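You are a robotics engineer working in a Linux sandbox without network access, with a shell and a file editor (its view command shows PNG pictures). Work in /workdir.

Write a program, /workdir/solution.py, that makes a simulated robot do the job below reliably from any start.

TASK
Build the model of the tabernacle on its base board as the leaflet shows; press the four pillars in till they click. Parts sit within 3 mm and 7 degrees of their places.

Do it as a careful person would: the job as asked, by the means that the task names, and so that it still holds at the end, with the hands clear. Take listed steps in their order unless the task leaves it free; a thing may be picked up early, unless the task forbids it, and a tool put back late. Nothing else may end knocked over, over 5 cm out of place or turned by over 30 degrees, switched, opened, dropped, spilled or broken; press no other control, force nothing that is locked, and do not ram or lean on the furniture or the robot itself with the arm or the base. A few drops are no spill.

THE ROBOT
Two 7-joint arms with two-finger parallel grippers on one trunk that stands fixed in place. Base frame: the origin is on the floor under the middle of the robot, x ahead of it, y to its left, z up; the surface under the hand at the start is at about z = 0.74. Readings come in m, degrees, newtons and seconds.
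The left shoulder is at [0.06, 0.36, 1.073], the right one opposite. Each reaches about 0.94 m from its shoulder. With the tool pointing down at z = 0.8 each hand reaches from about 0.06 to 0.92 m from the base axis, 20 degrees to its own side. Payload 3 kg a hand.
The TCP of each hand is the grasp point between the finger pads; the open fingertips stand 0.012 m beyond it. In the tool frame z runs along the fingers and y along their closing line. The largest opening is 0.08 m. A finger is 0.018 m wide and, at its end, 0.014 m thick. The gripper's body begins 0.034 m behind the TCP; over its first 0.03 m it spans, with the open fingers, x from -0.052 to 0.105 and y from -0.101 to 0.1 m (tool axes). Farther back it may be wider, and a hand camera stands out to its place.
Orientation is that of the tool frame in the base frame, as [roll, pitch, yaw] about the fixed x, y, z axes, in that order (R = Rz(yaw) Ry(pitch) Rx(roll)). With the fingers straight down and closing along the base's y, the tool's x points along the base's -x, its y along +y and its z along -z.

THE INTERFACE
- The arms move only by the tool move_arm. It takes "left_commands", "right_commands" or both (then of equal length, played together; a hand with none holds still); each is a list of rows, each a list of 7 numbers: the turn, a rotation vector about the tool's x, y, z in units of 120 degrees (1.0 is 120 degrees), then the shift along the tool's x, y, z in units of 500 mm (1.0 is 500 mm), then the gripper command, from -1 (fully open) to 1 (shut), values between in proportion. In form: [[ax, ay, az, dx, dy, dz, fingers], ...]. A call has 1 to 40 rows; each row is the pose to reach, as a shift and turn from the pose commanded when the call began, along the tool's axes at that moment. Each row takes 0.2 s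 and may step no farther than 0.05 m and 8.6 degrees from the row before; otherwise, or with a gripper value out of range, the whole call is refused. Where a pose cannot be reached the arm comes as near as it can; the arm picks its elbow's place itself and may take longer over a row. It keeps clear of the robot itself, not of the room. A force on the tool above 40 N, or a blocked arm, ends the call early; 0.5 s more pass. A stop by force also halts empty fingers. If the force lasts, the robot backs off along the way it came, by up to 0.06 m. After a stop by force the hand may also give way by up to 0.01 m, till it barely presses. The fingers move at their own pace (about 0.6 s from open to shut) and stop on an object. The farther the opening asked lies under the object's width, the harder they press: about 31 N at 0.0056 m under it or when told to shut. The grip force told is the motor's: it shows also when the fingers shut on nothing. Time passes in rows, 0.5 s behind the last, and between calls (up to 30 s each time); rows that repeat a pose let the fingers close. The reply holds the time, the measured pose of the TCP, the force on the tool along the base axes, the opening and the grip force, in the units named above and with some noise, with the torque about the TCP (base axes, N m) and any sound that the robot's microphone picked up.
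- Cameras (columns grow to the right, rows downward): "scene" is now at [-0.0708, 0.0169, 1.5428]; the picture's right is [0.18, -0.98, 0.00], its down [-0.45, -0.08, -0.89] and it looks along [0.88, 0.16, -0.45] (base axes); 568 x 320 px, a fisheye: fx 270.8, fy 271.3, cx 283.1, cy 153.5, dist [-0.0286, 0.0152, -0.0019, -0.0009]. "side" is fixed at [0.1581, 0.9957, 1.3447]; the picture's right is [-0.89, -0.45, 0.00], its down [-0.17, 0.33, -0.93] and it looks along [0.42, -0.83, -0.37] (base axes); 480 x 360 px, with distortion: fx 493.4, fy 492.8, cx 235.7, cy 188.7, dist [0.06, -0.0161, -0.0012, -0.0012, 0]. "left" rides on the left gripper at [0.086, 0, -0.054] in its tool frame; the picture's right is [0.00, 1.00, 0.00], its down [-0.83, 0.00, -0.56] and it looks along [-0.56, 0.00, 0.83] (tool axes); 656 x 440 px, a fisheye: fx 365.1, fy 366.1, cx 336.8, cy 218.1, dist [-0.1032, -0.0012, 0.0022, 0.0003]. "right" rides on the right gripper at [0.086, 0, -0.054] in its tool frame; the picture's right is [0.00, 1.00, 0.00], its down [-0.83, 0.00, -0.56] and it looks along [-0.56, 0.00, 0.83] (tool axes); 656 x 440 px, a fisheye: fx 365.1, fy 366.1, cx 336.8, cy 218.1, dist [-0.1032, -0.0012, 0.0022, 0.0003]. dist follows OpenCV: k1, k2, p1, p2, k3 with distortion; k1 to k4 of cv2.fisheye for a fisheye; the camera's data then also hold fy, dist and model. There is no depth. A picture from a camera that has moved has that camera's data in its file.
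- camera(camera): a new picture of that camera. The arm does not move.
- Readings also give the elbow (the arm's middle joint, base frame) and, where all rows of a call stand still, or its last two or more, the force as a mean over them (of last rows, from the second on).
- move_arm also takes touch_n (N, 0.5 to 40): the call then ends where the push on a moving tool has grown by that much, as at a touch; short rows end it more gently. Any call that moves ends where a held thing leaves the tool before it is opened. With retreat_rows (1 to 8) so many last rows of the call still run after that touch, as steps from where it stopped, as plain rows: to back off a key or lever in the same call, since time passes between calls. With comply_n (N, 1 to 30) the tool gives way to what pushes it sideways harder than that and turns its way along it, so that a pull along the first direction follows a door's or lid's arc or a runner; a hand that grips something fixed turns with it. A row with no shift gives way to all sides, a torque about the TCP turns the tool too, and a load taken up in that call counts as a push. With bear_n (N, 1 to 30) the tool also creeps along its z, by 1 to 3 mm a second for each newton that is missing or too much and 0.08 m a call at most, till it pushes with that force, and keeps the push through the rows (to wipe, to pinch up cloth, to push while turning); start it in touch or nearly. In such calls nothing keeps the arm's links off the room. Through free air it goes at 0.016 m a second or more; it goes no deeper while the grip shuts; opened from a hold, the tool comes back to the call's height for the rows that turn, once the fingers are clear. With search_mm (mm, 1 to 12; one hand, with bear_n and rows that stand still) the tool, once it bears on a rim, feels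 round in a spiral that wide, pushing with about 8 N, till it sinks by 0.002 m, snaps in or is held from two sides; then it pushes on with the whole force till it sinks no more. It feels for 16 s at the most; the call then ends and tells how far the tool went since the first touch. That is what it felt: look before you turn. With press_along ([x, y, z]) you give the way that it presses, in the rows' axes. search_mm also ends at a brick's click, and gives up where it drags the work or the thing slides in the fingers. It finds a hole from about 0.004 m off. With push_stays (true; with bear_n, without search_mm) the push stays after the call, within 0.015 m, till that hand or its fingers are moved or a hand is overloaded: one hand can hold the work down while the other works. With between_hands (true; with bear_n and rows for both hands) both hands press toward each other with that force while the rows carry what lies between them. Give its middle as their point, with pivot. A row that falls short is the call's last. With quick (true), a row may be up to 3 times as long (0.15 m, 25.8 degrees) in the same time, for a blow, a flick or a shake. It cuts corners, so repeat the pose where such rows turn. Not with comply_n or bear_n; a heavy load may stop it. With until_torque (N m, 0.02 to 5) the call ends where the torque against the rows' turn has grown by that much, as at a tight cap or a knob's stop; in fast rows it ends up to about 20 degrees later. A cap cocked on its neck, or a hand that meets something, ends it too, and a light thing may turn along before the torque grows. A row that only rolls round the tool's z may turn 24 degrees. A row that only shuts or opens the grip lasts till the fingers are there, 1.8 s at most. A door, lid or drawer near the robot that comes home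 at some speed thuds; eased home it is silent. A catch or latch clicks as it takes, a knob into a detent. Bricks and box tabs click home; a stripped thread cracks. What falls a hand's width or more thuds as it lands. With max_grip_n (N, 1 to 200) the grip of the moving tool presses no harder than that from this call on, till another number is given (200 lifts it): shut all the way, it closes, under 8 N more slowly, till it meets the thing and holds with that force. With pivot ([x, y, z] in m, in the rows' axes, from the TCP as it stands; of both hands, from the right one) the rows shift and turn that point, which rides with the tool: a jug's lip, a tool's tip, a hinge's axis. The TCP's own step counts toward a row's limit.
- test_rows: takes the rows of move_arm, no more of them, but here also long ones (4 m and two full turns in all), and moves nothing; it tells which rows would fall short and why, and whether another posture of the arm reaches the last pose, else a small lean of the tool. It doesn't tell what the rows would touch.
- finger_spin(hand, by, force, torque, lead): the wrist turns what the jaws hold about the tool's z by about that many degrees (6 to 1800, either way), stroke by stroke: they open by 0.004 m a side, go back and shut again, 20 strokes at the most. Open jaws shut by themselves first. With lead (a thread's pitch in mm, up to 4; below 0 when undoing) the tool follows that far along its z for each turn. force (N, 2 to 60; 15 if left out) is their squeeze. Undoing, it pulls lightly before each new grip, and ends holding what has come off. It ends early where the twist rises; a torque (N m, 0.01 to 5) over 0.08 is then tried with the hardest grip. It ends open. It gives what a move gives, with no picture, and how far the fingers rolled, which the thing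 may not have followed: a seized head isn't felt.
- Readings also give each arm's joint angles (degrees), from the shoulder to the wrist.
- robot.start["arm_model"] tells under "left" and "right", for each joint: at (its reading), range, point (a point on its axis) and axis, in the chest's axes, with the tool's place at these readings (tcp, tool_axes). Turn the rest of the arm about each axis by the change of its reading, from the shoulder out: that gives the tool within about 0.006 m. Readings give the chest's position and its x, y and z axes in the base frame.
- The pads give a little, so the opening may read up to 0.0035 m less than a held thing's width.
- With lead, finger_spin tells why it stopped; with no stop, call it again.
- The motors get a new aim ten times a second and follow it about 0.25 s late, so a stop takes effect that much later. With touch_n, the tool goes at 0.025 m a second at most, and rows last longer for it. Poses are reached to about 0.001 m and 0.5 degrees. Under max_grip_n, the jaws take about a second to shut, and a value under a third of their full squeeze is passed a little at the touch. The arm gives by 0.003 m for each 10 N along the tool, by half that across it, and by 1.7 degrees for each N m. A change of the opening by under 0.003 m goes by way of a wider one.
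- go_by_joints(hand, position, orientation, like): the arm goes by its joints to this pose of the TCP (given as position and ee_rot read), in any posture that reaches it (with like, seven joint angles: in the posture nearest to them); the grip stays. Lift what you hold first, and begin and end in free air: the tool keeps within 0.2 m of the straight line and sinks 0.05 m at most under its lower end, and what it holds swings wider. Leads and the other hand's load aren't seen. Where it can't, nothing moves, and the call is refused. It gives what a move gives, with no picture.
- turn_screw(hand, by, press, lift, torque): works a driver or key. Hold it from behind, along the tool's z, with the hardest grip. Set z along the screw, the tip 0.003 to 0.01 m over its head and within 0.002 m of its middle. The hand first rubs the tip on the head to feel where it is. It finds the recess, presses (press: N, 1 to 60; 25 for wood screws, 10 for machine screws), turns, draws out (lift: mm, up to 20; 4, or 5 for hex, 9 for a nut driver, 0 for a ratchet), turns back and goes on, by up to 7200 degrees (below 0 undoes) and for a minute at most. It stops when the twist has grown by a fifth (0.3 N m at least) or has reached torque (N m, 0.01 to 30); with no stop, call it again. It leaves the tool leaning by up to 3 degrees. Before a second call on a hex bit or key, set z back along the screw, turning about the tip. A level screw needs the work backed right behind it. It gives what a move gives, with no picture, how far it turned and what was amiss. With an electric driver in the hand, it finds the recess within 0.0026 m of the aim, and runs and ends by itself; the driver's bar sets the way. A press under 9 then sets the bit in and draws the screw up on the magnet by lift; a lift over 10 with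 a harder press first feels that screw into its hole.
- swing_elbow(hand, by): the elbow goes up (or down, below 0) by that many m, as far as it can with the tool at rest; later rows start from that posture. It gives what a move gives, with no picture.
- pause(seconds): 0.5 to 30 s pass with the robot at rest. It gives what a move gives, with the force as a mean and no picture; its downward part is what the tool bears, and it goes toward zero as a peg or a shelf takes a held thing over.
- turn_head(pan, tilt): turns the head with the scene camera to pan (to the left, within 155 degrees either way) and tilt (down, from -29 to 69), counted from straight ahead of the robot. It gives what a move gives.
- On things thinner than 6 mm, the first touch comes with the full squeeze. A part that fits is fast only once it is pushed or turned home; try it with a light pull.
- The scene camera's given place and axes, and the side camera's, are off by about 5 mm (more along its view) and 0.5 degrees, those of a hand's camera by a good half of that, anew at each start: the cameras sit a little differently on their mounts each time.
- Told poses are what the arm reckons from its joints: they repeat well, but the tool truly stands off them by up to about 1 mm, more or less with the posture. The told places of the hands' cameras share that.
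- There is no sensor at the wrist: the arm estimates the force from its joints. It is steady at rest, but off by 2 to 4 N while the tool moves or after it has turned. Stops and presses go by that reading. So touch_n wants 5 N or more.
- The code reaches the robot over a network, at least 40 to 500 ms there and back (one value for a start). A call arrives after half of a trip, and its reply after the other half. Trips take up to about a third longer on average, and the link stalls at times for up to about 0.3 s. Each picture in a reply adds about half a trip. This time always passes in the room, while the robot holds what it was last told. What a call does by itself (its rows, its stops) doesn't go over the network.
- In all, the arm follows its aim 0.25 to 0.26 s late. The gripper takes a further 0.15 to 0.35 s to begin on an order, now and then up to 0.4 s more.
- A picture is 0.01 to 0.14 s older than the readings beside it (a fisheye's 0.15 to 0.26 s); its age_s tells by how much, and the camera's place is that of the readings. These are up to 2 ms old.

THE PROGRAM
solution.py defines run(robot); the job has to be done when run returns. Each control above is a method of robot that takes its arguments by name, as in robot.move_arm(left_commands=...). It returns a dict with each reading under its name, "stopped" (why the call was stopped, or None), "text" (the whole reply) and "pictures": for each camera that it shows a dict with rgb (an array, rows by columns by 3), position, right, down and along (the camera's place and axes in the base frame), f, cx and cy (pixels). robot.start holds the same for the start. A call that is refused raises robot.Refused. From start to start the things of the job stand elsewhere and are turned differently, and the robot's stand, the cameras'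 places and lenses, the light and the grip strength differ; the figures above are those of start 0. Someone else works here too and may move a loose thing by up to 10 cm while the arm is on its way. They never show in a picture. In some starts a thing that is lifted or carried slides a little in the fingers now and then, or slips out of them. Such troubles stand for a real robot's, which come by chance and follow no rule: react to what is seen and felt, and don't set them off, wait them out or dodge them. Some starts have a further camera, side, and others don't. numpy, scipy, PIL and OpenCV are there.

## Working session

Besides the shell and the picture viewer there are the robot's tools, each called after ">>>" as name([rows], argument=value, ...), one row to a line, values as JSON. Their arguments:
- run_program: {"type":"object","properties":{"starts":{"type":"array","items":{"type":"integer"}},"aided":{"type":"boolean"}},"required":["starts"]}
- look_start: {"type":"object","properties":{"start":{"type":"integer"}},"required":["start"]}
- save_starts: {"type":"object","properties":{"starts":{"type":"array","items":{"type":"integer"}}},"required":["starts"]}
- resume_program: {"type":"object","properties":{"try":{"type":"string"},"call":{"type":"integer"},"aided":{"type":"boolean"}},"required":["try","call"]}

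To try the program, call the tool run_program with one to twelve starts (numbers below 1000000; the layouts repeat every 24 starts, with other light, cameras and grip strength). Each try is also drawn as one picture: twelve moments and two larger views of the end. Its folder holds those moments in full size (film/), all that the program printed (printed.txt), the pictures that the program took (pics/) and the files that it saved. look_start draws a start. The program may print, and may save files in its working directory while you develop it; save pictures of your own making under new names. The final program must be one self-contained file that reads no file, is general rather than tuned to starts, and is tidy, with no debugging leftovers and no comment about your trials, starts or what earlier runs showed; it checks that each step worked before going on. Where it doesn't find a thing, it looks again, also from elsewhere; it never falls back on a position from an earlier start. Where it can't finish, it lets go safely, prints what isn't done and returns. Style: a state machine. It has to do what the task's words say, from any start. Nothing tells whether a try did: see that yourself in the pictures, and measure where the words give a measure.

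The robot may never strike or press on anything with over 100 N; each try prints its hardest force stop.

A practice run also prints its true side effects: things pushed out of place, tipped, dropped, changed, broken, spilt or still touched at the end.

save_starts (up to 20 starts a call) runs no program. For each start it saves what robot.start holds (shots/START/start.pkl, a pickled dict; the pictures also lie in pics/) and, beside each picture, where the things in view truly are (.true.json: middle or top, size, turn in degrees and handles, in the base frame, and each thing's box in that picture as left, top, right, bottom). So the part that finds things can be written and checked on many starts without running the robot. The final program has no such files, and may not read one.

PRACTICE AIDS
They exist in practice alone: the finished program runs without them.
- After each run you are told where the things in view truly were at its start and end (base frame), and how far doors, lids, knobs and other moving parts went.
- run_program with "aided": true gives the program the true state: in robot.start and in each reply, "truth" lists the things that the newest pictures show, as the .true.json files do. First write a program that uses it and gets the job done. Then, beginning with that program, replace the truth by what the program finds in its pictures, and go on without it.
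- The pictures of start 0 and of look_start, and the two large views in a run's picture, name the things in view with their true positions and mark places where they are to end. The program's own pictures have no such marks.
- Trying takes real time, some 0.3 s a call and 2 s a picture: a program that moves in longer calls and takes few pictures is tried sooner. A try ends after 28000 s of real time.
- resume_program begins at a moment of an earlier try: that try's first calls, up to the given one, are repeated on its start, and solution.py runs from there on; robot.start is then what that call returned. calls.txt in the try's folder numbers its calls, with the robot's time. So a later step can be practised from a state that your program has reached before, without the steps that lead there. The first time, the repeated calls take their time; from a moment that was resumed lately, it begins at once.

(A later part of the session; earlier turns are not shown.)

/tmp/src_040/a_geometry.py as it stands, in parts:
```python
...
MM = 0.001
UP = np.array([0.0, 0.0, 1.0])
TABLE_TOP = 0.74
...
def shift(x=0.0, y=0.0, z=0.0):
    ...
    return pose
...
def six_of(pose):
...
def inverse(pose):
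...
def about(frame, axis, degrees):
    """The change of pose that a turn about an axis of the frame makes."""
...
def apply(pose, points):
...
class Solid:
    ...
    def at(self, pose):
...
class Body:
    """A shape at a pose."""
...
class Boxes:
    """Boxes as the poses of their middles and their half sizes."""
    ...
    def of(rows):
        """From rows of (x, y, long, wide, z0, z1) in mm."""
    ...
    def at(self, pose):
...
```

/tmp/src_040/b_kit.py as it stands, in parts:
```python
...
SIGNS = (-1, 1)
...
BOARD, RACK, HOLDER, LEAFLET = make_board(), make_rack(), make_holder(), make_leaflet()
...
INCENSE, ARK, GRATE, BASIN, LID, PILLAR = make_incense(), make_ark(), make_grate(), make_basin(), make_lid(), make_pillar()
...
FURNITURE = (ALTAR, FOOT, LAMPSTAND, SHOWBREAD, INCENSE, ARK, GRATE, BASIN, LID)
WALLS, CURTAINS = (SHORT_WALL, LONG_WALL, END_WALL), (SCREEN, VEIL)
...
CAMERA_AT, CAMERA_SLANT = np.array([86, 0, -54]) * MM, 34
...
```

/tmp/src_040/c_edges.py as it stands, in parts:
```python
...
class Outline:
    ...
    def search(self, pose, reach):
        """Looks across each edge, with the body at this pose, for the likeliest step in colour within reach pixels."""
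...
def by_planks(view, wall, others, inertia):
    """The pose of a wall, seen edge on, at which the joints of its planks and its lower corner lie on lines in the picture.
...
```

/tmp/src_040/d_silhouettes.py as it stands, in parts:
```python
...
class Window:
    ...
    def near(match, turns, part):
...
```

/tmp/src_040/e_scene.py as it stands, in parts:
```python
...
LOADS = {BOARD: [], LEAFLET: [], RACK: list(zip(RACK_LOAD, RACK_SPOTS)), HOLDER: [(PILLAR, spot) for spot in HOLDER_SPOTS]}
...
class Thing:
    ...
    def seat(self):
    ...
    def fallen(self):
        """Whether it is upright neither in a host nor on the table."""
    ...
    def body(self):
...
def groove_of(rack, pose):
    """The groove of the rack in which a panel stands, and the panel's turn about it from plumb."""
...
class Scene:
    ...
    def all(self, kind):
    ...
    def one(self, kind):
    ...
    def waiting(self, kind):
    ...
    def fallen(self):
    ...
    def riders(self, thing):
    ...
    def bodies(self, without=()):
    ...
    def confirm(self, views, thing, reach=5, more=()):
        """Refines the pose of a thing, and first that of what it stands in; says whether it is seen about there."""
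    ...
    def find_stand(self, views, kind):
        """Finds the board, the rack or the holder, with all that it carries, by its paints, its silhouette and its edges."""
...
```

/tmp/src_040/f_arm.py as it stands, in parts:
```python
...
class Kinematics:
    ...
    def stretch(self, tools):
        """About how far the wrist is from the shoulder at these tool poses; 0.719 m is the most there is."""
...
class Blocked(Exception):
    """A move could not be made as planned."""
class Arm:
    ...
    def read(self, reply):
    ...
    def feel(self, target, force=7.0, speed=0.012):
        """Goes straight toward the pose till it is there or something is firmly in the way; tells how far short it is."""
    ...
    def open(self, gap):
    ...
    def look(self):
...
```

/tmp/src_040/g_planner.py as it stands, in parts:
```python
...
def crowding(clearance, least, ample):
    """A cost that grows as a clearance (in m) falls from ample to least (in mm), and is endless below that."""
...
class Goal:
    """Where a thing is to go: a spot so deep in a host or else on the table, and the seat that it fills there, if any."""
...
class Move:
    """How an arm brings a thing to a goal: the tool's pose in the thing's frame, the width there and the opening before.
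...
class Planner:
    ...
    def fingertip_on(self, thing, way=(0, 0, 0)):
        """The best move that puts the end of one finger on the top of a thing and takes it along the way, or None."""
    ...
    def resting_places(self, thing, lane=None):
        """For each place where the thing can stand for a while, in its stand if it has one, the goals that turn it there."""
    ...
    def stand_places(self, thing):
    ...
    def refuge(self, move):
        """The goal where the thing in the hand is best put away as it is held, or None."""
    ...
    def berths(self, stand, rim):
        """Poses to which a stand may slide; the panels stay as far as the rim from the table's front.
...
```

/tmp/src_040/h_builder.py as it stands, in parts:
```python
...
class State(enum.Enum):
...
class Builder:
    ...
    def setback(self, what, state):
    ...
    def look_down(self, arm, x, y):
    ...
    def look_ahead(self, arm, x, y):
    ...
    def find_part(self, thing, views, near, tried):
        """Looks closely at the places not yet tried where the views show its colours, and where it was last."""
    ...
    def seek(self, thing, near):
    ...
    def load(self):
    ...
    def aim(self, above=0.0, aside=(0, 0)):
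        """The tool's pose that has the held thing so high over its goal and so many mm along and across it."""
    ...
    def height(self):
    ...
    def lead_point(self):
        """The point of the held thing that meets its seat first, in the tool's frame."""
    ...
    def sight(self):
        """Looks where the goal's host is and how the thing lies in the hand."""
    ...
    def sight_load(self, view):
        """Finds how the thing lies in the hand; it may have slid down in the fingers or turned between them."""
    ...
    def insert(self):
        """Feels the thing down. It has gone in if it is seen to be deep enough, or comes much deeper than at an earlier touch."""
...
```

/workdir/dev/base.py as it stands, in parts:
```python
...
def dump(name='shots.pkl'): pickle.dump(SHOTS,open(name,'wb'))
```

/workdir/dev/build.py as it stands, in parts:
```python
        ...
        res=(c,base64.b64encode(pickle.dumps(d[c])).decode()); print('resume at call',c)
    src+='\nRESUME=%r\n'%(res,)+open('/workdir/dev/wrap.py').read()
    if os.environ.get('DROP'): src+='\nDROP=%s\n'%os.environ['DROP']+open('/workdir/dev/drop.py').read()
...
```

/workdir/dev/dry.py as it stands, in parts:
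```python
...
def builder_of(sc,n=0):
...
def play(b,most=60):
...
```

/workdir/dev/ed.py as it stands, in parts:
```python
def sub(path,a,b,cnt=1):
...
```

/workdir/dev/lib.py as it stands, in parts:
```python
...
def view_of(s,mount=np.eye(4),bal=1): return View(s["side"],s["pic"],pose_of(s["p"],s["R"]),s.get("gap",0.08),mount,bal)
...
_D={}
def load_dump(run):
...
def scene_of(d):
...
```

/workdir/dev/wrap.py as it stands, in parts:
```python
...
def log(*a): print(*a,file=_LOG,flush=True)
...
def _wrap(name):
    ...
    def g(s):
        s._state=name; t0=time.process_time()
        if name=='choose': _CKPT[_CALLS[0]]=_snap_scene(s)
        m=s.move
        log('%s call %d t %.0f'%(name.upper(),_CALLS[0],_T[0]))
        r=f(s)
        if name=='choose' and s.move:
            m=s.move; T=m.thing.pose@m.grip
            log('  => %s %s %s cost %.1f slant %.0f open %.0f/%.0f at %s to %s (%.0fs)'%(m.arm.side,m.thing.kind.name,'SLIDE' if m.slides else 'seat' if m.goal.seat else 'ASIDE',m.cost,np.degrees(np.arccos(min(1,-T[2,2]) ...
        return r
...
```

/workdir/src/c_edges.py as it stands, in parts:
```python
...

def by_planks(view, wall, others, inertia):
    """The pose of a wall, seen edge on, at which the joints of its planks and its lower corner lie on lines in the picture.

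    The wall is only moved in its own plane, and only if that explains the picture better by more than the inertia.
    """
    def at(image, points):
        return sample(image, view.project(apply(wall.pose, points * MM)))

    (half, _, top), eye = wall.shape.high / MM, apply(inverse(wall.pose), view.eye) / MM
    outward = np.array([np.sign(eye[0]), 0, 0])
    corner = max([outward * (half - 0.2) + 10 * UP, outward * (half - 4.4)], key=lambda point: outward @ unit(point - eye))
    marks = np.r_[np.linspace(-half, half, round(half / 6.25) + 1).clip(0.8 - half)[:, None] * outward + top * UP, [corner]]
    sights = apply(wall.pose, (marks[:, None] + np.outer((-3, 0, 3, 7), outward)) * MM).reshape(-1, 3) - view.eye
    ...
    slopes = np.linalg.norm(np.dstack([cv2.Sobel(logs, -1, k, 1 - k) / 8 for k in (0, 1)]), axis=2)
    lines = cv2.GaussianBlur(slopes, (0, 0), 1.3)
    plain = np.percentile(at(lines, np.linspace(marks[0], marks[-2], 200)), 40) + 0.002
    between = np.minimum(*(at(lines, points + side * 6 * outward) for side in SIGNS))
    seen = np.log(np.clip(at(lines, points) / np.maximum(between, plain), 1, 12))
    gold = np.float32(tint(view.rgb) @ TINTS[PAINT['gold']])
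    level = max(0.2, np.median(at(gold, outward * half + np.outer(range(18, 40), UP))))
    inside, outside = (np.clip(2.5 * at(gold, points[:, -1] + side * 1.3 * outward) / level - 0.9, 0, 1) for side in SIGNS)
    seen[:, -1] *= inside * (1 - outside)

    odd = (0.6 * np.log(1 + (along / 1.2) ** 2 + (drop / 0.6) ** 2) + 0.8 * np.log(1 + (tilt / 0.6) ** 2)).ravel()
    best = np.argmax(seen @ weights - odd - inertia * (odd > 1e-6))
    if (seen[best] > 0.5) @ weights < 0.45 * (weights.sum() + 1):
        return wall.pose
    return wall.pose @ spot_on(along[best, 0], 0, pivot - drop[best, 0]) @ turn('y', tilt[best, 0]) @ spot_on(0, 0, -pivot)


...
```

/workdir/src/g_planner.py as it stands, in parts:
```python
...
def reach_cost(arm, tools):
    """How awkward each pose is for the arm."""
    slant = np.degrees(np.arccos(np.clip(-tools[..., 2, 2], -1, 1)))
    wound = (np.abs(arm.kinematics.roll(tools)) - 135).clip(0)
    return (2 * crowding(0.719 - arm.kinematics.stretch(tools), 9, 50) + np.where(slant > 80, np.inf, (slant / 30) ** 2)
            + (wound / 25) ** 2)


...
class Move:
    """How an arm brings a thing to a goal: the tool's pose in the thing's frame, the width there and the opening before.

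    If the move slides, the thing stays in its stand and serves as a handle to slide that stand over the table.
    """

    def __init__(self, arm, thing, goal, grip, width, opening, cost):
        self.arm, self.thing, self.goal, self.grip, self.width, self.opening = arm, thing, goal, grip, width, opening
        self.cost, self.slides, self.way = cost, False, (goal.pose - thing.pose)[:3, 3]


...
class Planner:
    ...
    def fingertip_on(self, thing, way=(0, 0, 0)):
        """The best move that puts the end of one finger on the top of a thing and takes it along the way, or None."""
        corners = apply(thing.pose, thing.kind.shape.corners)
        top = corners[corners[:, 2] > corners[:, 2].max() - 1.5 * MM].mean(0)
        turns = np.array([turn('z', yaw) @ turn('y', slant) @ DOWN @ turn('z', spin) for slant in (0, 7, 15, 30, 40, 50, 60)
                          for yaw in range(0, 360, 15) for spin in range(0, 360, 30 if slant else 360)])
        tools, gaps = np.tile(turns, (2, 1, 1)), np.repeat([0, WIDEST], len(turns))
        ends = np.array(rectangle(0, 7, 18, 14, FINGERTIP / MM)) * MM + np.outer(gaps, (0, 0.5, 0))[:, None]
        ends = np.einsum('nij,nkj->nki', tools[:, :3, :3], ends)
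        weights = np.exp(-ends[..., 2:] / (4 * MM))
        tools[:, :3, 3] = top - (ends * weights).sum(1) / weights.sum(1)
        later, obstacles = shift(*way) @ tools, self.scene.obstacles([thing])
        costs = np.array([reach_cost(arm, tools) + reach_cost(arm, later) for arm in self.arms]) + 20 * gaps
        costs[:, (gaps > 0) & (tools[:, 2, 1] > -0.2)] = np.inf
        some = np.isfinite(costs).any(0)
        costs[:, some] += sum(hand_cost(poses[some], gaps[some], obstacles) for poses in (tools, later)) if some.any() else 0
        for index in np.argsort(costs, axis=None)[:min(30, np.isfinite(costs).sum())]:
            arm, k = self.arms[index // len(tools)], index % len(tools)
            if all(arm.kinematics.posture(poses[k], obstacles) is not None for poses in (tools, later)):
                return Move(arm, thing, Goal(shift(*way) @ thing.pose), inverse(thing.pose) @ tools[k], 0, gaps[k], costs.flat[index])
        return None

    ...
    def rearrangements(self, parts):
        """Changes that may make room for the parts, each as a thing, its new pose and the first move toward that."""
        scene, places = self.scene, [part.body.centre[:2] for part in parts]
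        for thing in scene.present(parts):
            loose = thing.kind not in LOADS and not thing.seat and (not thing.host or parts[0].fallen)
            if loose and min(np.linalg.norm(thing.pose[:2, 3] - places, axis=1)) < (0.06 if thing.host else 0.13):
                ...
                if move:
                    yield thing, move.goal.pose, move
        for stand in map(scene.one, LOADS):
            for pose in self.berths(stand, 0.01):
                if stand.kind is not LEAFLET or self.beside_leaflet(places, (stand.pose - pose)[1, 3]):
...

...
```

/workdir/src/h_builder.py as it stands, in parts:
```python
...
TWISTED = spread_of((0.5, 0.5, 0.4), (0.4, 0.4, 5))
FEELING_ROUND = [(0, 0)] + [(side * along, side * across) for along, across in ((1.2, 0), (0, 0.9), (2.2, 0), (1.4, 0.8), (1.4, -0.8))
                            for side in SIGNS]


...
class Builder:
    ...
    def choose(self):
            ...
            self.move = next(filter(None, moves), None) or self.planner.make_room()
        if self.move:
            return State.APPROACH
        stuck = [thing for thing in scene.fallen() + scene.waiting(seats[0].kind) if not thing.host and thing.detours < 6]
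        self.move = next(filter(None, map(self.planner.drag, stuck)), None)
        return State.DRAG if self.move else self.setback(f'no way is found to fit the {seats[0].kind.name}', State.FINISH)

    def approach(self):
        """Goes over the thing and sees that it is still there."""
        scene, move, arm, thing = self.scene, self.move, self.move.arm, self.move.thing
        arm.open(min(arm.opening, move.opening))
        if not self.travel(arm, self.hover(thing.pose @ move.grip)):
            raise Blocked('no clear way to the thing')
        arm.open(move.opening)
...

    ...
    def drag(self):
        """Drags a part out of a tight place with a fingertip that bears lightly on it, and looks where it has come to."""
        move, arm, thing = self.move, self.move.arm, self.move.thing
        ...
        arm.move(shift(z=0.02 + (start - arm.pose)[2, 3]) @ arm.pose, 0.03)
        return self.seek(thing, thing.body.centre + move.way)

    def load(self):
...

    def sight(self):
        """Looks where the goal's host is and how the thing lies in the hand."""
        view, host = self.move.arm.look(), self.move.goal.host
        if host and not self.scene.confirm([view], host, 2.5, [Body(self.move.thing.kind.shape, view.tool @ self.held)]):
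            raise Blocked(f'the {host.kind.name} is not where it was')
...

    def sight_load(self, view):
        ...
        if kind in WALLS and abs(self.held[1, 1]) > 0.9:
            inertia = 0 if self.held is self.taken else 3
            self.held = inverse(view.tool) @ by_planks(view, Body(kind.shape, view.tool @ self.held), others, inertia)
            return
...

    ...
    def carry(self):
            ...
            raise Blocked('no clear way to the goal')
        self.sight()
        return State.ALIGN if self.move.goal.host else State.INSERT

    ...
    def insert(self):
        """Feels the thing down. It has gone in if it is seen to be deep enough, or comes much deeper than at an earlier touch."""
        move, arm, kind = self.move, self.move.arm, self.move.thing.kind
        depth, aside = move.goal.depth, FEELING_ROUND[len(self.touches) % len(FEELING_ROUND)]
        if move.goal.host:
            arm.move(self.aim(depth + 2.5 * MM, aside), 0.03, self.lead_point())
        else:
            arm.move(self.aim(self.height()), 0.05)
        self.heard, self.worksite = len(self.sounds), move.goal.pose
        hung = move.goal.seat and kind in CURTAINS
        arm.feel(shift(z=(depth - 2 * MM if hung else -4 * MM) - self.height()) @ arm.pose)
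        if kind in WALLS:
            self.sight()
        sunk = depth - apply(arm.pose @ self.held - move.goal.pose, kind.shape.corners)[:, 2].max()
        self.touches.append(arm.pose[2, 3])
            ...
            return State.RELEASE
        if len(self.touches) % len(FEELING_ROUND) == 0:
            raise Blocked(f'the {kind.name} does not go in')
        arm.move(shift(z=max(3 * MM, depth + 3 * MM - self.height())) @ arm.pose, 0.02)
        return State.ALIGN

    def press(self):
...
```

View /workdir/v/m.png

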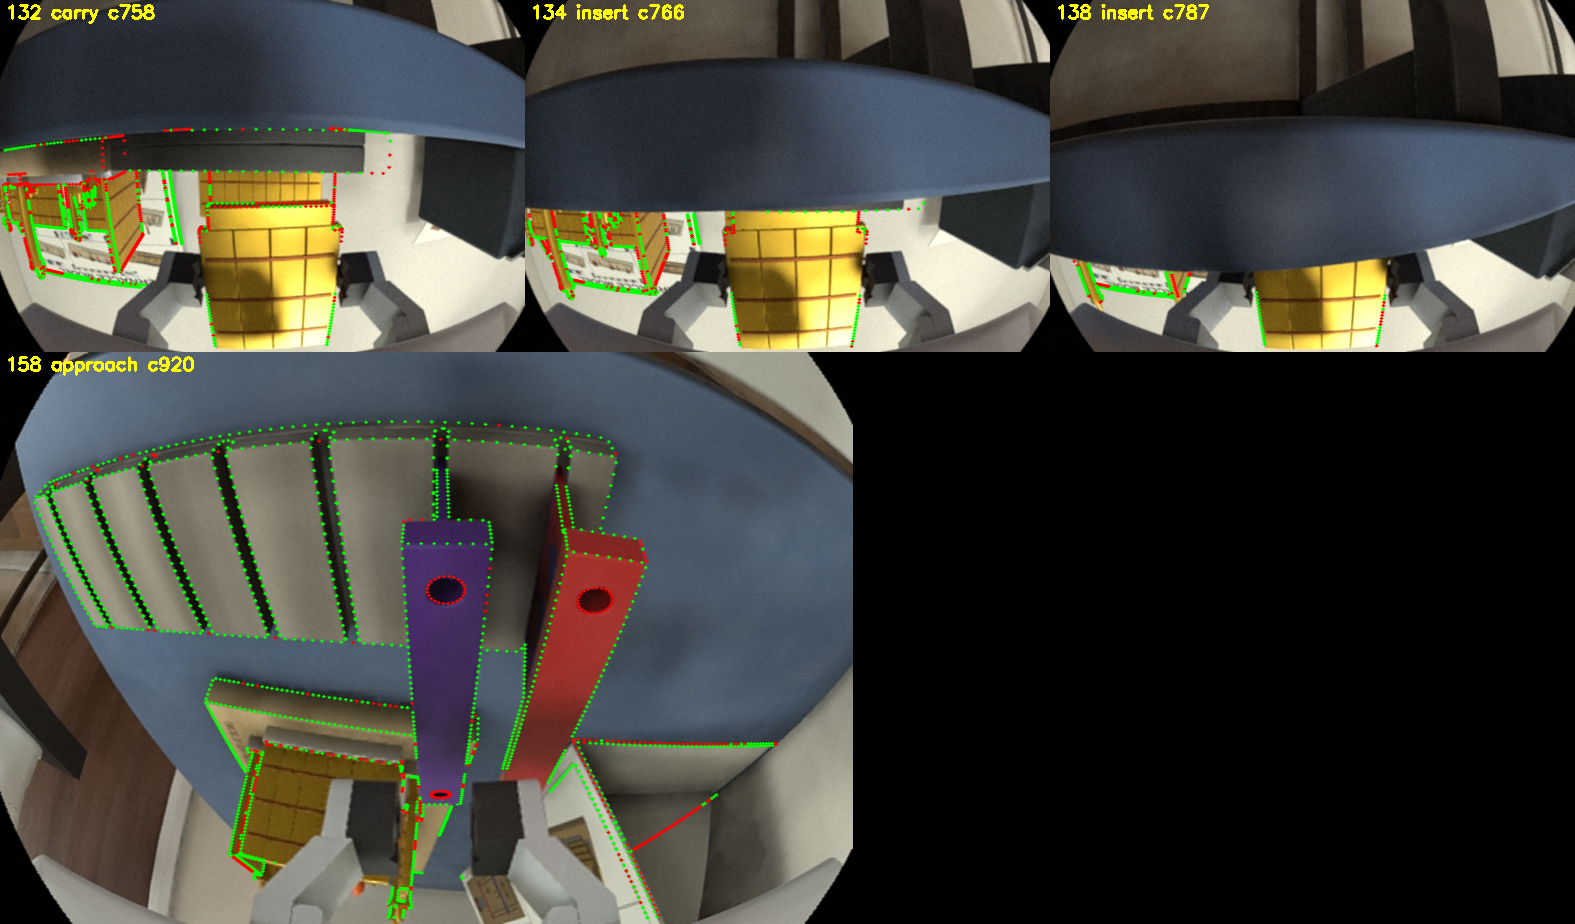

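```bash
cd /workdir; export OMP_NUM_THREADS=1 OPENBLAS_NUM_THREADS=1; cat dev/ed.py; cat > dev/t54.py <<'E'
# collect lift/carry wall views for by_planks tests
import sys; sys.path.insert(0,'dev')
from lib import *
out=[]
for r in sorted(glob.glob('runs/03[2457]_*')+glob.glob('runs/040_*')):
    r=os.path.basename(r)
    try: D=load_dump(r)
    except Exception as e: continue
    S=D['shots']
    for i,s in enumerate(S):
        st=s['state']
        if s['tag']=='lift' and st['held'] is not None and 'wall' in st['things'][st['move']['thing']][0] and abs(st['held'][1,1])>0.9:
            seq=[i]
            while seq[-1]+1<len(S) and S[seq[-1]+1]['tag'] in('carry','align','insert'): seq.append(seq[-1]+1)
            k=0 if s['side']=='right' else 1
            out.append(dict(run=r,mount=D['end']['mounts'][k],bal=np.median(D['end']['bal'][k],0),shots=[(j,S[j]) for j in seq[:6]],n=len(seq)))
    _D.clear()
pickle.dump(out,open('/tmp/walls.pkl','wb')); print(len(out))
E
time python3 dev/t54.py; ls -la /tmp/walls.pkl
```

```text
def sub(path,a,b,cnt=1):
    path='/workdir/'+(path if '/' in path else __import__('glob').glob('/workdir/src/'+path+'*')[0][9:])
    s=open(path).read(); assert a in s,(path,a); open(path,'w').write(s.replace(a,b,cnt))Traceback (most recent call last):
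  File "/workdir/dev/t54.py", line 17, in <module>
    _D.clear()
    ^^
NameError: name '_D' is not defined. Did you mean: 'D'?

real	0m1.714s
user	0m1.533s
sys	0m0.172s
ls: cannot access '/tmp/walls.pkl': No such file or directory
```

```bash
cd /workdir; export OMP_NUM_THREADS=1 OPENBLAS_NUM_THREADS=1; sed -i 's/    _D.clear()/    sys.modules["lib"]._D.clear()/' dev/t54.py; time python3 dev/t54.py; ls -la /tmp/walls.pkl
cat > dev/t55.py <<'E'
import sys; sys.path.insert(0,'dev')
from lib import *
W=pickle.load(open('/tmp/walls.pkl','rb')); res=[]
for w in W:
    i,s=w['shots'][0]; st=s['state']; v=view_of(s,w['mount'],w['bal']); sc=scene_of(st); kind=sc.things[st['move']['thing']].kind
    P=v.tool@st['held']; r=by_planks(v,Body(kind.shape,P),sc.bodies(),*eval(sys.argv[1])); d=six_of(inverse(P)@r)
    res.append((w['run'],i,kind.name,d[0]*1e3,d[2]*1e3,d[4],r is P,w['n']))
A=np.array([x[3:6] for x in res]); print(len(res),'none',sum(x[6] for x in res),'std',np.median(np.abs(A),0)*1.48)
for x in res:
    if abs(x[3])>1.5 or abs(x[4])>1.2 or abs(x[5])>0.6: print('%s %d %s x %.1f z %.1f tilt %.1f none %d n %d'%x)
E
time python3 dev/t55.py "[0]"
```

```text
205
-rw-r--r-- 1 agent agent 674612522 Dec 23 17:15 /tmp/walls.pkl
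205 none 0 std [0.592 0.37  0.   ]
032_start121 100 short wall x 0.4 z 2.0 tilt 0.0 none 0 n 4
032_start122 125 short wall x -1.9 z -0.7 tilt 0.5 none 0 n 80
032_start123 140 end wall x -2.3 z 0.0 tilt 0.5 none 0 n 4
032_start123 154 long wall x -0.4 z -11.3 tilt 0.0 none 0 n 4
032_start123 236 long wall x 0.1 z 0.5 tilt 1.0 none 0 n 4
034_start130 124 end wall x 1.6 z 1.0 tilt 0.0 none 0 n 4
034_start136 132 end wall x 0.4 z 1.2 tilt 0.0 none 0 n 4
035_start1 56 short wall x 2.0 z 0.0 tilt 0.0 none 0 n 1
035_start10 76 short wall x 2.2 z 0.3 tilt 0.0 none 0 n 1
037_start16 143 short wall x -0.2 z 1.5 tilt 0.0 none 0 n 1
040_start143 109 short wall x 2.1 z -0.5 tilt -0.5 none 0 n 4
040_start144 138 long wall x 0.4 z -1.3 tilt 0.0 none 0 n 4
040_start145 97 short wall x -2.0 z 3.7 tilt 0.0 none 0 n 118
real	0m41.446s
user	0m36.976s
sys	0m2.690s

real	1m16.235s
user	1m11.208s
sys	0m5.530s
```

```bash
cd /workdir; export OMP_NUM_THREADS=1 OPENBLAS_NUM_THREADS=1; python3 - <<'E'
import sys; sys.path.insert(0,'dev')
from ed import sub
sub('c','''def by_planks(view, wall, others, inertia):''','''def by_planks(view, wall, others, inertia, rise):''')
sub('c','''    The wall is only moved in its own plane, and only if that explains the picture better by more than the inertia.
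''','''    The wall is only moved in its own plane, up by so many mm at most, and only if that explains the picture better by
    more than the inertia.
''')
sub('c','''    seen[:, -1] *= inside * (1 - outside)
''','''    seen[:, -1] *= inside * (1 - outside)
    seen[:, :-1] *= np.clip(2.5 * at(gold, points[:, :-1] * (0.92, 1, 1)) / level - 0.5, 0, 1)
''')
sub('c','''    best = np.argmax(seen @ weights - odd - inertia * (odd > 1e-6))''','''    best = np.argmax(seen @ weights - odd - inertia * (odd > 1e-6) - 100 * (drop.ravel() < -rise))''')
sub('h','''            inertia = 0 if self.held is self.taken else 3
            self.held = inverse(view.tool) @ by_planks(view, Body(kind.shape, view.tool @ self.held), others, inertia)''','''            inertia, sunk = 0 if self.held is self.taken else 3, (inverse(self.held) @ self.taken)[2, 3] / MM
            self.held = inverse(view.tool) @ by_planks(view, Body(kind.shape, view.tool @ self.held), others, inertia, sunk + 1.3)''')
E
python3 dev/t55.py "[0,10]" & python3 dev/t55.py "[0,1.3]" > /tmp/b.txt; wait; cat /tmp/b.txt
```

```text
205 none 0 std [0.592 0.37  0.   ]
032_start121 100 short wall x 0.4 z 2.0 tilt 0.0 none 0 n 4
032_start122 125 short wall x -1.9 z -0.7 tilt 0.5 none 0 n 80
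032_start123 140 end wall x -2.3 z 0.0 tilt 0.5 none 0 n 4
032_start123 154 long wall x -0.4 z -11.3 tilt 0.0 none 0 n 4
032_start123 236 long wall x 0.1 z 0.5 tilt 1.0 none 0 n 4
034_start130 124 end wall x 1.6 z 1.0 tilt 0.0 none 0 n 4
034_start136 132 end wall x 0.4 z 1.2 tilt 0.0 none 0 n 4
035_start1 56 short wall x 2.0 z 0.0 tilt 0.0 none 0 n 1
035_start10 76 short wall x 2.2 z 0.3 tilt 0.0 none 0 n 1
037_start16 143 short wall x -0.2 z 1.5 tilt 0.0 none 0 n 1
040_start143 109 short wall x 2.1 z -0.5 tilt -0.5 none 0 n 4
040_start144 138 long wall x 0.4 z -1.3 tilt 0.0 none 0 n 4
040_start145 97 short wall x 1.6 z -1.2 tilt 0.0 none 0 n 118
205 none 0 std [0.592 0.37  0.   ]
032_start121 100 short wall x 0.8 z 1.3 tilt 0.0 none 0 n 4
032_start122 125 short wall x -1.9 z -0.7 tilt 0.5 none 0 n 80
032_start123 140 end wall x -2.3 z 0.0 tilt 0.5 none 0 n 4
032_start123 154 long wall x -0.4 z -11.3 tilt 0.0 none 0 n 4
032_start123 236 long wall x 0.1 z 0.5 tilt 1.0 none 0 n 4
034_start130 124 end wall x 1.6 z 1.0 tilt 0.0 none 0 n 4
034_start136 132 end wall x 0.4 z 1.2 tilt 0.0 none 0 n 4
035_start1 56 short wall x 2.0 z 0.0 tilt 0.0 none 0 n 1
035_start10 76 short wall x 2.2 z 0.3 tilt 0.0 none 0 n 1
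037_start16 143 short wall x -0.4 z 1.2 tilt 0.0 none 0 n 1
040_start143 109 short wall x 2.1 z -0.5 tilt -0.5 none 0 n 4
040_start144 138 long wall x 0.4 z -1.3 tilt 0.0 none 0 n 4
040_start145 97 short wall x 1.6 z -1.2 tilt 0.0 none 0 n 118
```

```bash
cd /workdir; export OMP_NUM_THREADS=1 OPENBLAS_NUM_THREADS=1; python3 - <<'E'
import glob,re,collections
C=collections.defaultdict(collections.Counter)
for f in sorted(glob.glob('runs/03[2457]_*/log.txt')+glob.glob('runs/040_*/log.txt')):
    for blk in open(f).read().split('CHOOSE call')[1:]:
        m=re.search(r'=> (\w+) (.*?) (seat|ASIDE|SLIDE)',blk)
        if not m or m[3]!='seat': continue
        n=blk.count('\nINSERT'); C[m[2]][min(n,12)]+=1
        if 'wall' in m[2] and n>1:
            seq=[]
            for part in blk.split('\nINSERT')[1:7]:
                a=re.search(r'feel -> \[(.*?)\]',part); p=re.search(r'planks (.*)',part); seq.append('[%s] %s'%(' '.join(a[1].split()) if a else '',p[1].replace('x 0.0 z 0.0 tilt 0.0','-') if p else ''))
            print(f[5:17],m[2],n,' | '.join(seq))
for k,v in C.items(): print(k,dict(sorted(v.items())))
E
```

```text
032_start120 long wall 3 [0.6 0.5 8.6] - share 0.70 | [0.6 0.1 9.3] - share 0.90 | [0.4 1.5 1.6] - share 0.60
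032_start122 short wall 33 [-1.6 -2.3 13.2] x 5.7 z 1.0 tilt -1.0 share 0.83 | [0.7 -1.2 9.5] x 0.2 z 0.2 tilt 0.0 share 0.33 | [0.3 0.9 9.2] x 0.2 z 0.2 tilt 0.0 share 0.17 | [1.3 0.3 9.1] x 0.2 z 0.2 tilt 0.0 share 0.17 | [0.1 -0.4 9.3] x 0.2 z 0.2 tilt 0.0 share 0.17 | [0.4 -2.1 9.4] x 0.2 z 0.0 tilt 0.0 share 0.17
032_start123 long wall 10 [0.7 -0.8 9.8] x 0.0 z 0.2 tilt 0.0 share 0.00 | [0.2 -0.3 6.3] - share 0.00 | [0.7 2. 6.] - share 0.00 | [0.7 -0.1 5.9] x -0.2 z -0.0 tilt 0.0 share 0.10 | [-0.4 0. 5.8] x 0.0 z 0.2 tilt 0.0 share 0.00 | [0.2 -1.6 7.7] - share 0.00
032_start123 long wall 19 [0.2 0.7 6.4] - share 0.50 | [0.3 -0.6 6.1] x 0.6 z 0.3 tilt 0.0 share 0.60 | [0.2 0.5 6.] - share 0.60 | [1. -0.1 6.] - share 0.60 | [-0.3 0.1 5.9] x -3.0 z -2.0 tilt 0.0 share 0.40 | [0.3 -2.6 7.5] x -1.4 z -0.2 tilt 0.0 share 0.50
032_start124 long wall 3 [0.5 0.6 8.8] - share 1.00 | [0.4 -1.5 10.] x -0.5 z 0.0 tilt 0.5 share 0.90 | [-0.1 1.7 1.6] - share 0.70
032_start126 short wall 3 [0.2 1.3 8.6] x 0.2 z -0.3 tilt 0.0 share 1.00 | [1.1 -2.2 10.3] - share 1.00 | [0.2 1.1 1.1] x 0.2 z -0.2 tilt 0.0 share 1.00
032_start127 end wall 2 [0.3 0.4 8.3] x -0.0 z 0.2 tilt 0.0 share 0.88 | [-1. 0.2 0.9] x 0.6 z -0.2 tilt 0.0 share 0.88
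032_start129 long wall 3 [0.9 0.6 8.6] x -0.2 z 0.0 tilt 0.0 share 0.90 | [0.1 -1.1 8.9] x -1.8 z 0.3 tilt 1.5 share 1.00 | [0.3 0.5 1.5] x -0.6 z -0.2 tilt 0.0 share 0.70
034_start130 long wall 2 [0.4 -0.1 8.3] - | [-0. -1.2 0.8] -
034_start131 long wall 3 [0.4 0.7 7.8] - | [0.5 -2. 9.5] - | [0.6 0.7 1.] -
034_start133 long wall 3 [0.5 0.5 7.8] - | [0.5 -0.7 9.2] - | [-0. 1.1 1.1] -
034_start137 short wall 3 [0.2 0.1 7.9] - | [0.7 -0.7 8.7] - | [-0. 0.7 0.6] -
034_start139 long wall 3 [0.5 0.2 7.8] - | [0.8 -0.6 8.6] - | [0.2 0.8 0.9] -
040_start145 short wall 55 [1.1 -1.3 12.6] x 1.4 z 1.2 tilt 0.0 | [-0. -2.3 12.8] - | [0.4 1.3 13.] none | [1. -0.2 12.8] none | [-0.5 0.1 12.8] - | [0.3 -2.6 13.2] -
040_start146 long wall 2 [-0. 0.2 8.5] - | [0.3 -0.9 1.7] none
040_start148 long wall 3 [0.1 0.1 8.2] - | [0.1 -0.4 8.7] - | [0.3 1.2 1.1] -
bronze altar {0: 7, 1: 30, 2: 1}
laver foot {0: 3, 1: 25, 2: 4, 5: 3}
showbread table {1: 30, 5: 2}
incense altar {1: 28, 2: 2, 5: 2}
ark {0: 3, 1: 25, 2: 2, 3: 4, 5: 1, 12: 1}
lampstand {1: 29, 2: 1, 3: 2}
fire grate {1: 30, 5: 1, 12: 1}
laver basin {0: 1, 1: 30, 4: 1}
ark lid {0: 1, 1: 31}
pillar {0: 12, 1: 154, 2: 1}
short wall {0: 10, 1: 68, 3: 2, 12: 2}
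long wall {0: 13, 1: 61, 2: 2, 3: 7, 10: 1, 12: 1}
end wall {0: 5, 1: 36, 2: 1}
red screen {0: 3, 1: 32}
purple veil {0: 12, 1: 31}
```

```bash
cd /workdir; export OMP_NUM_THREADS=1 OPENBLAS_NUM_THREADS=1; python3 - <<'E'
import sys; sys.path.insert(0,'dev')
from ed import sub
sub('h','''FEELING_ROUND = [(0, 0)] + [(side * along, side * across) for along, across in ((1.2, 0), (0, 0.9), (2.2, 0), (1.4, 0.8), (1.4, -0.8))
                            for side in SIGNS]
''','''ON_RIM = (0, 4.5)
FEELING_ROUND = [(0, 0), (-1.2, 0), (1.2, 0), (0, -0.9), (0, 0.9), ON_RIM, (0, 0), (-2.2, 0), (2.2, 0),
                 (-1.4, -0.8), (1.4, 0.8), (-1.4, 0.8), (1.4, -0.8)]
''')
sub('h','''    def sight(self):
        """Looks where the goal's host is and how the thing lies in the hand."""
        view, host = self.move.arm.look(), self.move.goal.host
        if host and not self.scene.confirm([view], host, 2.5, [Body(self.move.thing.kind.shape, view.tool @ self.held)]):''','''    def sight(self, reach=2.5):
        """Looks where the goal's host is and how the thing lies in the hand."""
        view, host = self.move.arm.look(), self.move.goal.host
        if host and not self.scene.confirm([view], host, reach, [Body(self.move.thing.kind.shape, view.tool @ self.held)]):''')
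sub('h','''        self.sight()
        return State.ALIGN if self.move.goal.host else State.INSERT''','''        self.sight(2.5 if self.move.goal.seat and not self.troubles else 7)
        return State.ALIGN if self.move.goal.host else State.INSERT''')
sub('h','''        """Feels the thing down. It has gone in if it is seen to be deep enough, or comes much deeper than at an earlier touch."""
        move, arm, kind = self.move, self.move.arm, self.move.thing.kind
        depth, aside = move.goal.depth, FEELING_ROUND[len(self.touches) % len(FEELING_ROUND)]
        if move.goal.host:
            arm.move(self.aim(depth + 2.5 * MM, aside), 0.03, self.lead_point())
        else:
            arm.move(self.aim(self.height()), 0.05)
''','''        """Feels the thing down. It has gone in if it is seen to be deep enough, or comes much deeper than at an earlier touch.

        If it has not, it is tried a little aside, and once right on the rim to learn the height of that.
        """
        move, arm, kind = self.move, self.move.arm, self.move.thing.kind
        depth, aside = move.goal.depth, FEELING_ROUND[len(self.touches) % len(FEELING_ROUND)]
        if move.goal.host and aside is not ON_RIM:
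            arm.move(self.aim(depth + 2.5 * MM, aside), 0.03, self.lead_point())
        else:
            arm.move(self.aim(self.height(), aside), 0.05)
''')
sub('h','''        arm.feel(shift(z=(depth - 2 * MM if hung else -4 * MM) - self.height()) @ arm.pose)
        if kind in WALLS:
            self.sight()
''','''        arm.feel(shift(z=(depth - 2 * MM if hung else -4 * MM) - self.height()) @ arm.pose, speed=0.009 if kind in WALLS else 0.012)
        if kind in WALLS:
            self.sight_load(arm.look())
''')
sub('h','''        if len(self.touches) % len(FEELING_ROUND) == 0:
            raise Blocked(f'the {kind.name} does not go in')
        arm.move(shift(z=max(3 * MM, depth + 3 * MM - self.height())) @ arm.pose, 0.02)
        return State.ALIGN
''','''        following = len(self.touches) % len(FEELING_ROUND)
        if not following:
            raise Blocked(f'the {kind.name} does not go in')
        to_rim = FEELING_ROUND[following] is ON_RIM
        arm.move(shift(z=max(3 * MM, depth + 3 * MM - self.height() * (not to_rim))) @ arm.pose, 0.02)
        return State.INSERT if to_rim else State.ALIGN
''')
sub('g','''    return (2 * crowding(0.719 - arm.kinematics.stretch(tools), 9, 50) + np.where(slant > 80, np.inf, (slant / 30) ** 2)
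            + (wound / 25) ** 2)''','''    blind = tools[..., 2, :] @ np.r_[CAMERA_AT, 1] < TABLE_TOP + 0.02
    return (2 * crowding(0.719 - arm.kinematics.stretch(tools), 9, 50) + np.where(slant > 80, np.inf, (slant / 30) ** 2)
            + (wound / 25) ** 2 + 12 * blind)''')
sub('g','''    """How awkward each pose is for the arm."""''','''    """How awkward each pose is for the arm, and for its camera, which sees nothing from below the table's edge."""''')
sub('g','''    If the move slides, the thing stays in its stand and serves as a handle to slide that stand over the table.
    """''','''    If the move slides, the thing stays in its stand and serves as a handle to slide that stand over the table. If it
    has no width, the thing is not gripped but dragged by a fingertip.
    """''')
sub('g','''                return Move(arm, thing, Goal(shift(*way) @ thing.pose), inverse(thing.pose) @ tools[k], 0, gaps[k], costs.flat[index])''',
'''                goal = Goal(shift(*way) @ thing.pose)
                return Move(arm, thing, goal, inverse(thing.pose) @ tools[k], None, gaps[k], costs.flat[index])''')
sub('g','''        for stand in map(scene.one, LOADS):
            for pose in self.berths(stand, 0.01):''','''        for panel in scene.riders(scene.one(RACK))[1:]:
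            groove, lean = groove_of(panel.host, panel.pose)
            if 1.5 < abs(lean) < 8 and min(np.linalg.norm(panel.pose[:2, 3] - places, axis=1)) < 0.05 and panel.detours < 4:
                pose = about(groove, 'x', -2 * lean) @ panel.pose
                move = self.fingertip_on(panel, apply(pose - panel.pose, panel.kind.height * UP))
                if move:
                    move.cost = self.EXTRA * (1 + panel.detours)
                    yield panel, pose, move
        for stand in map(scene.one, LOADS):
            for pose in self.berths(stand, 0.01):''')
sub('g','''        """Changes that may make room for the parts, each as a thing, its new pose and the first move toward that."""''','''        """Changes that may make room for the parts, each as a thing, its new pose and the first move toward that.

        A neighbour is taken away, a panel is tipped to the other side of its groove, or a stand is slid.
        """''')
sub('h','''        if self.move:
            return State.APPROACH
        stuck = [thing for thing in scene.fallen() + scene.waiting(seats[0].kind) if not thing.host and thing.detours < 6]
        self.move = next(filter(None, map(self.planner.drag, stuck)), None)
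        return State.DRAG if self.move else self.setback(f'no way is found to fit the {seats[0].kind.name}', State.FINISH)
''','''        stuck = [thing for thing in scene.fallen() + scene.waiting(seats[0].kind) if not thing.host and thing.detours < 6]
        self.move = self.move or next(filter(None, map(self.planner.drag, stuck)), None)
        return State.APPROACH if self.move else self.setback(f'no way is found to fit the {seats[0].kind.name}', State.FINISH)
''')
sub('h','''        scene, move, arm, thing = self.scene, self.move, self.move.arm, self.move.thing
        arm.open(min(arm.opening, move.opening))''','''        scene, move, arm, thing = self.scene, self.move, self.move.arm, self.move.thing
        if move.width is None:
            return State.DRAG
        arm.open(min(arm.opening, move.opening))''')
sub('h','''        """Drags a part out of a tight place with a fingertip that bears lightly on it, and looks where it has come to."""''','''        """Drags a part by its top with a fingertip that bears lightly on it, and looks where it has come to."""''')
sub('h','''        return self.seek(thing, thing.body.centre + move.way)
''','''        if thing.host and self.scene.confirm([arm.look()], thing):
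            return State.CHOOSE
        return self.seek(thing, thing.body.centre + move.way)
''')
E
cat > dev/t56.py <<'E'
# replan from the end state of a run
import sys; sys.path.insert(0,'dev')
from dry import *
for r,c in eval(sys.argv[1]):
    ck=pickle.load(open('runs/'+r+'/dump.pkl','rb'))['ckpt']; k=min(k for k in ck if k>=c); sc=scene_of(ck[k]); b=builder_of(sc,0)
    for th in sc.things:
        if th.place: th.place.seat=[s for s in b.seats if s.kind is th.kind and np.allclose(s.spot,th.place.seat.spot)][0]
    b.sounds+=['snap']*sum(x.seat is not None for x in sc.all(PILLAR)); b.preparations={}
    print([(t.kind.name,round(groove_of(t.host,t.pose)[1],1)) for t in sc.riders(sc.one(RACK))[1:]])
    t0=time.time(); print(r,k,play(b,int(sys.argv[2])),'%.0fs'%(time.time()-t0),flush=True)
E
cat dev/dry.py; python3 dev/t56.py "[('040_start151',920),('040_start140',734)]" 4
```

```text
import sys; sys.path.insert(0,'dev')
from lib import *
KINDS={k.name:k for k in (BOARD,RACK,HOLDER,LEAFLET,PILLAR)+FURNITURE+WALLS+CURTAINS}
class FakeRobot:
    def __init__(s,n): s.start=pickle.load(open('shots/%d/start.pkl'%n,'rb'))
def load_scene(n):
    d=pickle.load(open('dev/scene%d.pkl'%n,'rb')); sc=Scene(); sc.low,sc.high=d['low'],d['high']; sc.room=Boxes(*d['room']); sc.unknown=Boxes.of([])
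    for k,p,h in d['things']: sc.things.append(Thing(KINDS[k],p,sc.one(KINDS[h]) if h else None))
    r=FakeRobot(n); return sc,[Arm(r,'right',[]),Arm(r,'left',[])]
def slant(T): return np.degrees(np.arccos(-T[2,2].clip(-1,1)))
def short(k): return {FOOT:'foot',BASIN:'basin',LID:'lid',ALTAR:'altar',GRATE:'grate',BOARD:'BOARD',RACK:'RACK',HOLDER:'HOLDER',LEAFLET:'LEAF'}.get(k,k.name[:4].strip())
def enact(sc,m):
    t=m.thing
    if m.slides:
        d=(m.goal.pose-t.pose)[:3,3]; sc.move(t.root,shift(*d)@t.root.pose); return '[%s %.0f,%.0f]'%(short(t.root.kind),d[0]*1e3,d[1]*1e3)
    s='%s%.0f/%.0f'%(m.arm.side[0],slant(t.pose@m.grip),m.cost)
    t.pose,t.host,t.place=m.goal.pose,m.goal.host,m.goal if m.goal.seat else None
    if not t.seat: t.detours+=1; return '(%s %s)'%(short(t.kind),s)
    return s
def builder_of(sc,n=0):
    b=Builder(FakeRobot(n)); b.scene=sc; b.planner=Planner(sc,b.arms)
    for t in sc.things: t.home=t.pose if t.home is None else t.home
    return b
def play(b,most=60):
    out=''
    for k in range(most):
        st=b.choose()
        if st is State.DRAG:
            m=b.move; out+=' <drag %s %.0f,%.0f sl%.0f g%.0f>'%(short(m.thing.kind),m.way[0]*1e3,m.way[1]*1e3,slant(m.thing.pose@m.grip),m.opening*1e3); m.thing.pose=m.goal.pose; m.thing.detours+=1; continue
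        if st is not State.APPROACH: break
        m=b.move; out+=' '+enact(b.scene,m)
        if m.slides:
            b.preparations={s:k for s,k in b.preparations.items() if k is not m.thing.root.kind or s>min([x.step for x in b.open_seats()],default=9)}
        elif m.goal.seat and m.thing.kind is PILLAR: b.sounds.append('snap')
    for k in PUSHED:
        r=b.scene.one(k)
        if apart(r.pose,r.home)[0]>0.03: out+=' NO:restore'+k.name
    return out+(' NO:'+str([short(s.kind) for s in b.open_seats()][:3]) if b.open_seats() else '')
if __name__=='__main__':
  for n in eval(sys.argv[1]):
    t0=time.time(); print('%2d'%n,play(builder_of(load_scene(n)[0],n)),'%.0fs'%(time.time()-t0),flush=True)
[('purple veil', np.float64(3.9)), ('red screen', np.float64(-3.7))]
040_start151 920  (purp l0/2) (purp l31/7) (red l7/2) (red l6/5) NO:restorepanel rack NO:['red', 'purp'] 2s
[('long wall', np.float64(0.0)), ('purple veil', np.float64(-0.0)), ('red screen', np.float64(-0.0))]
040_start140 734  (shor l30/6) l0/0 l0/0 l20/4 NO:['purp'] 0s
```

```bash
cd /workdir; export OMP_NUM_THREADS=1 OPENBLAS_NUM_THREADS=1; python3 - <<'E'
import sys; sys.path.insert(0,'dev')
from ed import sub
sub('dev/dry.py',"if st is State.DRAG:","if st is State.APPROACH and b.move.width is None:")
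sub('dev/dry.py',"m.thing.pose=m.goal.pose; m.thing.detours+=1; continue","g,l=groove_of(b.scene.one(RACK),m.thing.pose); m.thing.pose=about(g,'x',-2*l)@m.thing.pose if m.thing.host else m.goal.pose; m.thing.detours+=1; continue")
sub('dev/wrap.py',"m.width*1e3,m.opening*1e3","(m.width or 0)*1e3,m.opening*1e3")
E
python3 dev/t56.py "[('040_start151',920)]" 5; python3 dev/build.py dev 040_start151 920
```

```text
[('purple veil', np.float64(3.9)), ('red screen', np.float64(-3.7))]
040_start151 920  <drag purp -10,-1 sl0 g0> [RACK -116,-13] r4/1 r4/0 [RACK 176,20] 2s
resume at call 920
```

>>> resume_program(try="040_start151", call=920, aided=true)

```text
start 151: the program ran to its end; ended at 1543 s after 132 calls; force stops 0; side effects: none; picture: runs/041_start151/film.png
truly, at the start (base frame, m): model base board middle [0.755, -0.208, 0.755], turned -90.0 degrees; model ark middle [0.616, -0.199, 0.752], turned 67.0 degrees; winged ark lid middle [0.785, -0.426, 0.753], turned 18.0 degrees; incense altar middle [0.612, -0.426, 0.757], turned -148.0 degrees; showbread table middle [0.59, -0.347, 0.756], turned 127.0 degrees; seven-branched lampstand middle [0.588, -0.029, 0.764], turned 44.0 degrees; laver foot middle [0.703, -0.003, 0.753], turned 87.0 degrees; laver basin middle [0.704, -0.587, 0.749], turned -4.0 degrees; bronze altar middle [0.793, -0.568, 0.757], turned 81.0 degrees; fire grate middle [0.607, -0.483, 0.754], turned -94.0 degrees; end wall panel middle [0.708, 0.081, 0.783], turned -84.0 degrees; short wall panel middle [0.638, 0.073, 0.783], turned -84.0 degrees; short wall panel middle [0.743, 0.084, 0.783], turned -84.0 degrees; long wall panel middle [0.673, 0.077, 0.783], turned -84.0 degrees; long wall panel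 middle [0.778, 0.088, 0.783], turned -84.0 degrees; purple veil panel middle [0.812, 0.092, 0.78], turned -84.0 degrees
truly, at the end (base frame, m): model base board middle [0.713, -0.207, 0.755], turned -89.0 degrees; model ark middle [0.712, -0.081, 0.767], turned 91.0 degrees; winged ark lid middle [0.712, -0.082, 0.786], turned 91.0 degrees; incense altar middle [0.712, -0.155, 0.772], turned -89.0 degrees; showbread table middle [0.733, -0.211, 0.771], turned 91.0 degrees; seven-branched lampstand middle [0.693, -0.211, 0.779], turned 91.0 degrees; laver foot middle [0.715, -0.304, 0.768], turned 75.0 degrees; laver basin middle [0.715, -0.303, 0.784], turned 43.0 degrees; bronze altar middle [0.715, -0.356, 0.772], turned 91.0 degrees; fire grate middle [0.716, -0.355, 0.792], turned -89.0 degrees; end wall panel middle [0.711, -0.043, 0.798], turned -179.0 degrees; short wall panel middle [0.666, -0.081, 0.798], turned -89.0 degrees; short wall panel middle [0.758, -0.08, 0.798], turned -89.0 degrees; long wall panel middle [0.759, -0.194, 0.798], turned -89.0 degrees; long wall panel middle [0.667, -0.195, 0.798], turned -89.0 degrees; purple veil panel middle [0.712, -0.125, 0.81], turned -179.0 degrees
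calls 1052 sim 1542 s real 160 s open seats 0
```

```bash
cd /workdir; export OMP_NUM_THREADS=1 OPENBLAS_NUM_THREADS=1; python3 - <<'E'
import sys; sys.path.insert(0,'dev')
from ed import sub
sub('g','''        if thing.kind not in FURNITURE:
            return self.stand_places(thing)
        yaws =''','''        return self.table_places(thing, lane) if thing.kind in FURNITURE else self.stand_places(thing)

    def table_places(self, thing, lane=None):
        yaws =''')
sub('g','''    def refuge(self, move):
        """The goal where the thing in the hand is best put away as it is held, or None."""
        goals, obstacles = sum(self.resting_places(move.thing), []), self.scene.obstacles()
''','''    def refuge(self, move, places):
        """The goal at one of the places where the thing in the hand is best put away as it is held, or None."""
        goals, obstacles = sum(places, []), self.scene.obstacles()
''')
sub('h','''            if self.troubles > 1:
                move.goal = self.planner.refuge(move)
            return State.CARRY if move.goal and self.troubles < 5 else State.FINISH
''','''            if self.troubles > 1:
                move.goal = (self.troubles < 4 and self.planner.refuge(move, self.planner.stand_places(thing))
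                             or self.planner.refuge(move, self.planner.table_places(thing)))
            return State.CARRY if move.goal and self.troubles < 6 else State.FINISH
''')
sub('h','''        """Looks for a thing that is not where it was thought to be: round that place, and then all over the table."""''',
'''        """Looks for a thing that is not where it was thought to be: round that place, all over the table, and all over anew."""''')
sub('h','''        (front, right), left, views, tried = scene.low, scene.high[1], [], []
        for x, y in (near[:2], (front + 0.1, right + 0.2), (front + 0.1, left - 0.4), (front + 0.1, left - 0.15),
                     (front + 0.3, right + 0.14), (front + 0.25, left - 0.4), (front + 0.3, left - 0.1)):
            arm, y = self.left if y > 0 else self.right, np.clip(y, right + 0.14, left)
            views += self.look_down(arm, x, y) + self.look_ahead(arm, x, y)
            if views and (self.find_stand(thing, views) if thing.kind in LOADS else self.find_part(thing, views, near, tried)):
                scene.unknown = Boxes.of([])
                return State.CHOOSE
''','''        (front, right), left = scene.low, scene.high[1]
        places = np.array([near[:2], (front + 0.1, right + 0.2), (front + 0.1, left - 0.4), (front + 0.1, left - 0.15),
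                           (front + 0.3, right + 0.14), (front + 0.25, left - 0.4), (front + 0.3, left - 0.1)])
        for aside in (0, (0.03, 0.06)):
            views, tried = [], []
            for x, y in places + aside:
                arm, y = self.left if y > 0 else self.right, np.clip(y, right + 0.14, left)
                views += self.look_down(arm, x, y) + self.look_ahead(arm, x, y)
                if views and (self.find_stand(thing, views) if thing.kind in LOADS else self.find_part(thing, views, near, tried)):
                    scene.unknown = Boxes.of([])
                    return State.CHOOSE
''')
E
python3 dev/build.py dev; rm -rf /tmp/src_042; cp -r src /tmp/src_042; rm /tmp/walls.pkl
```

```text
(no output)
```

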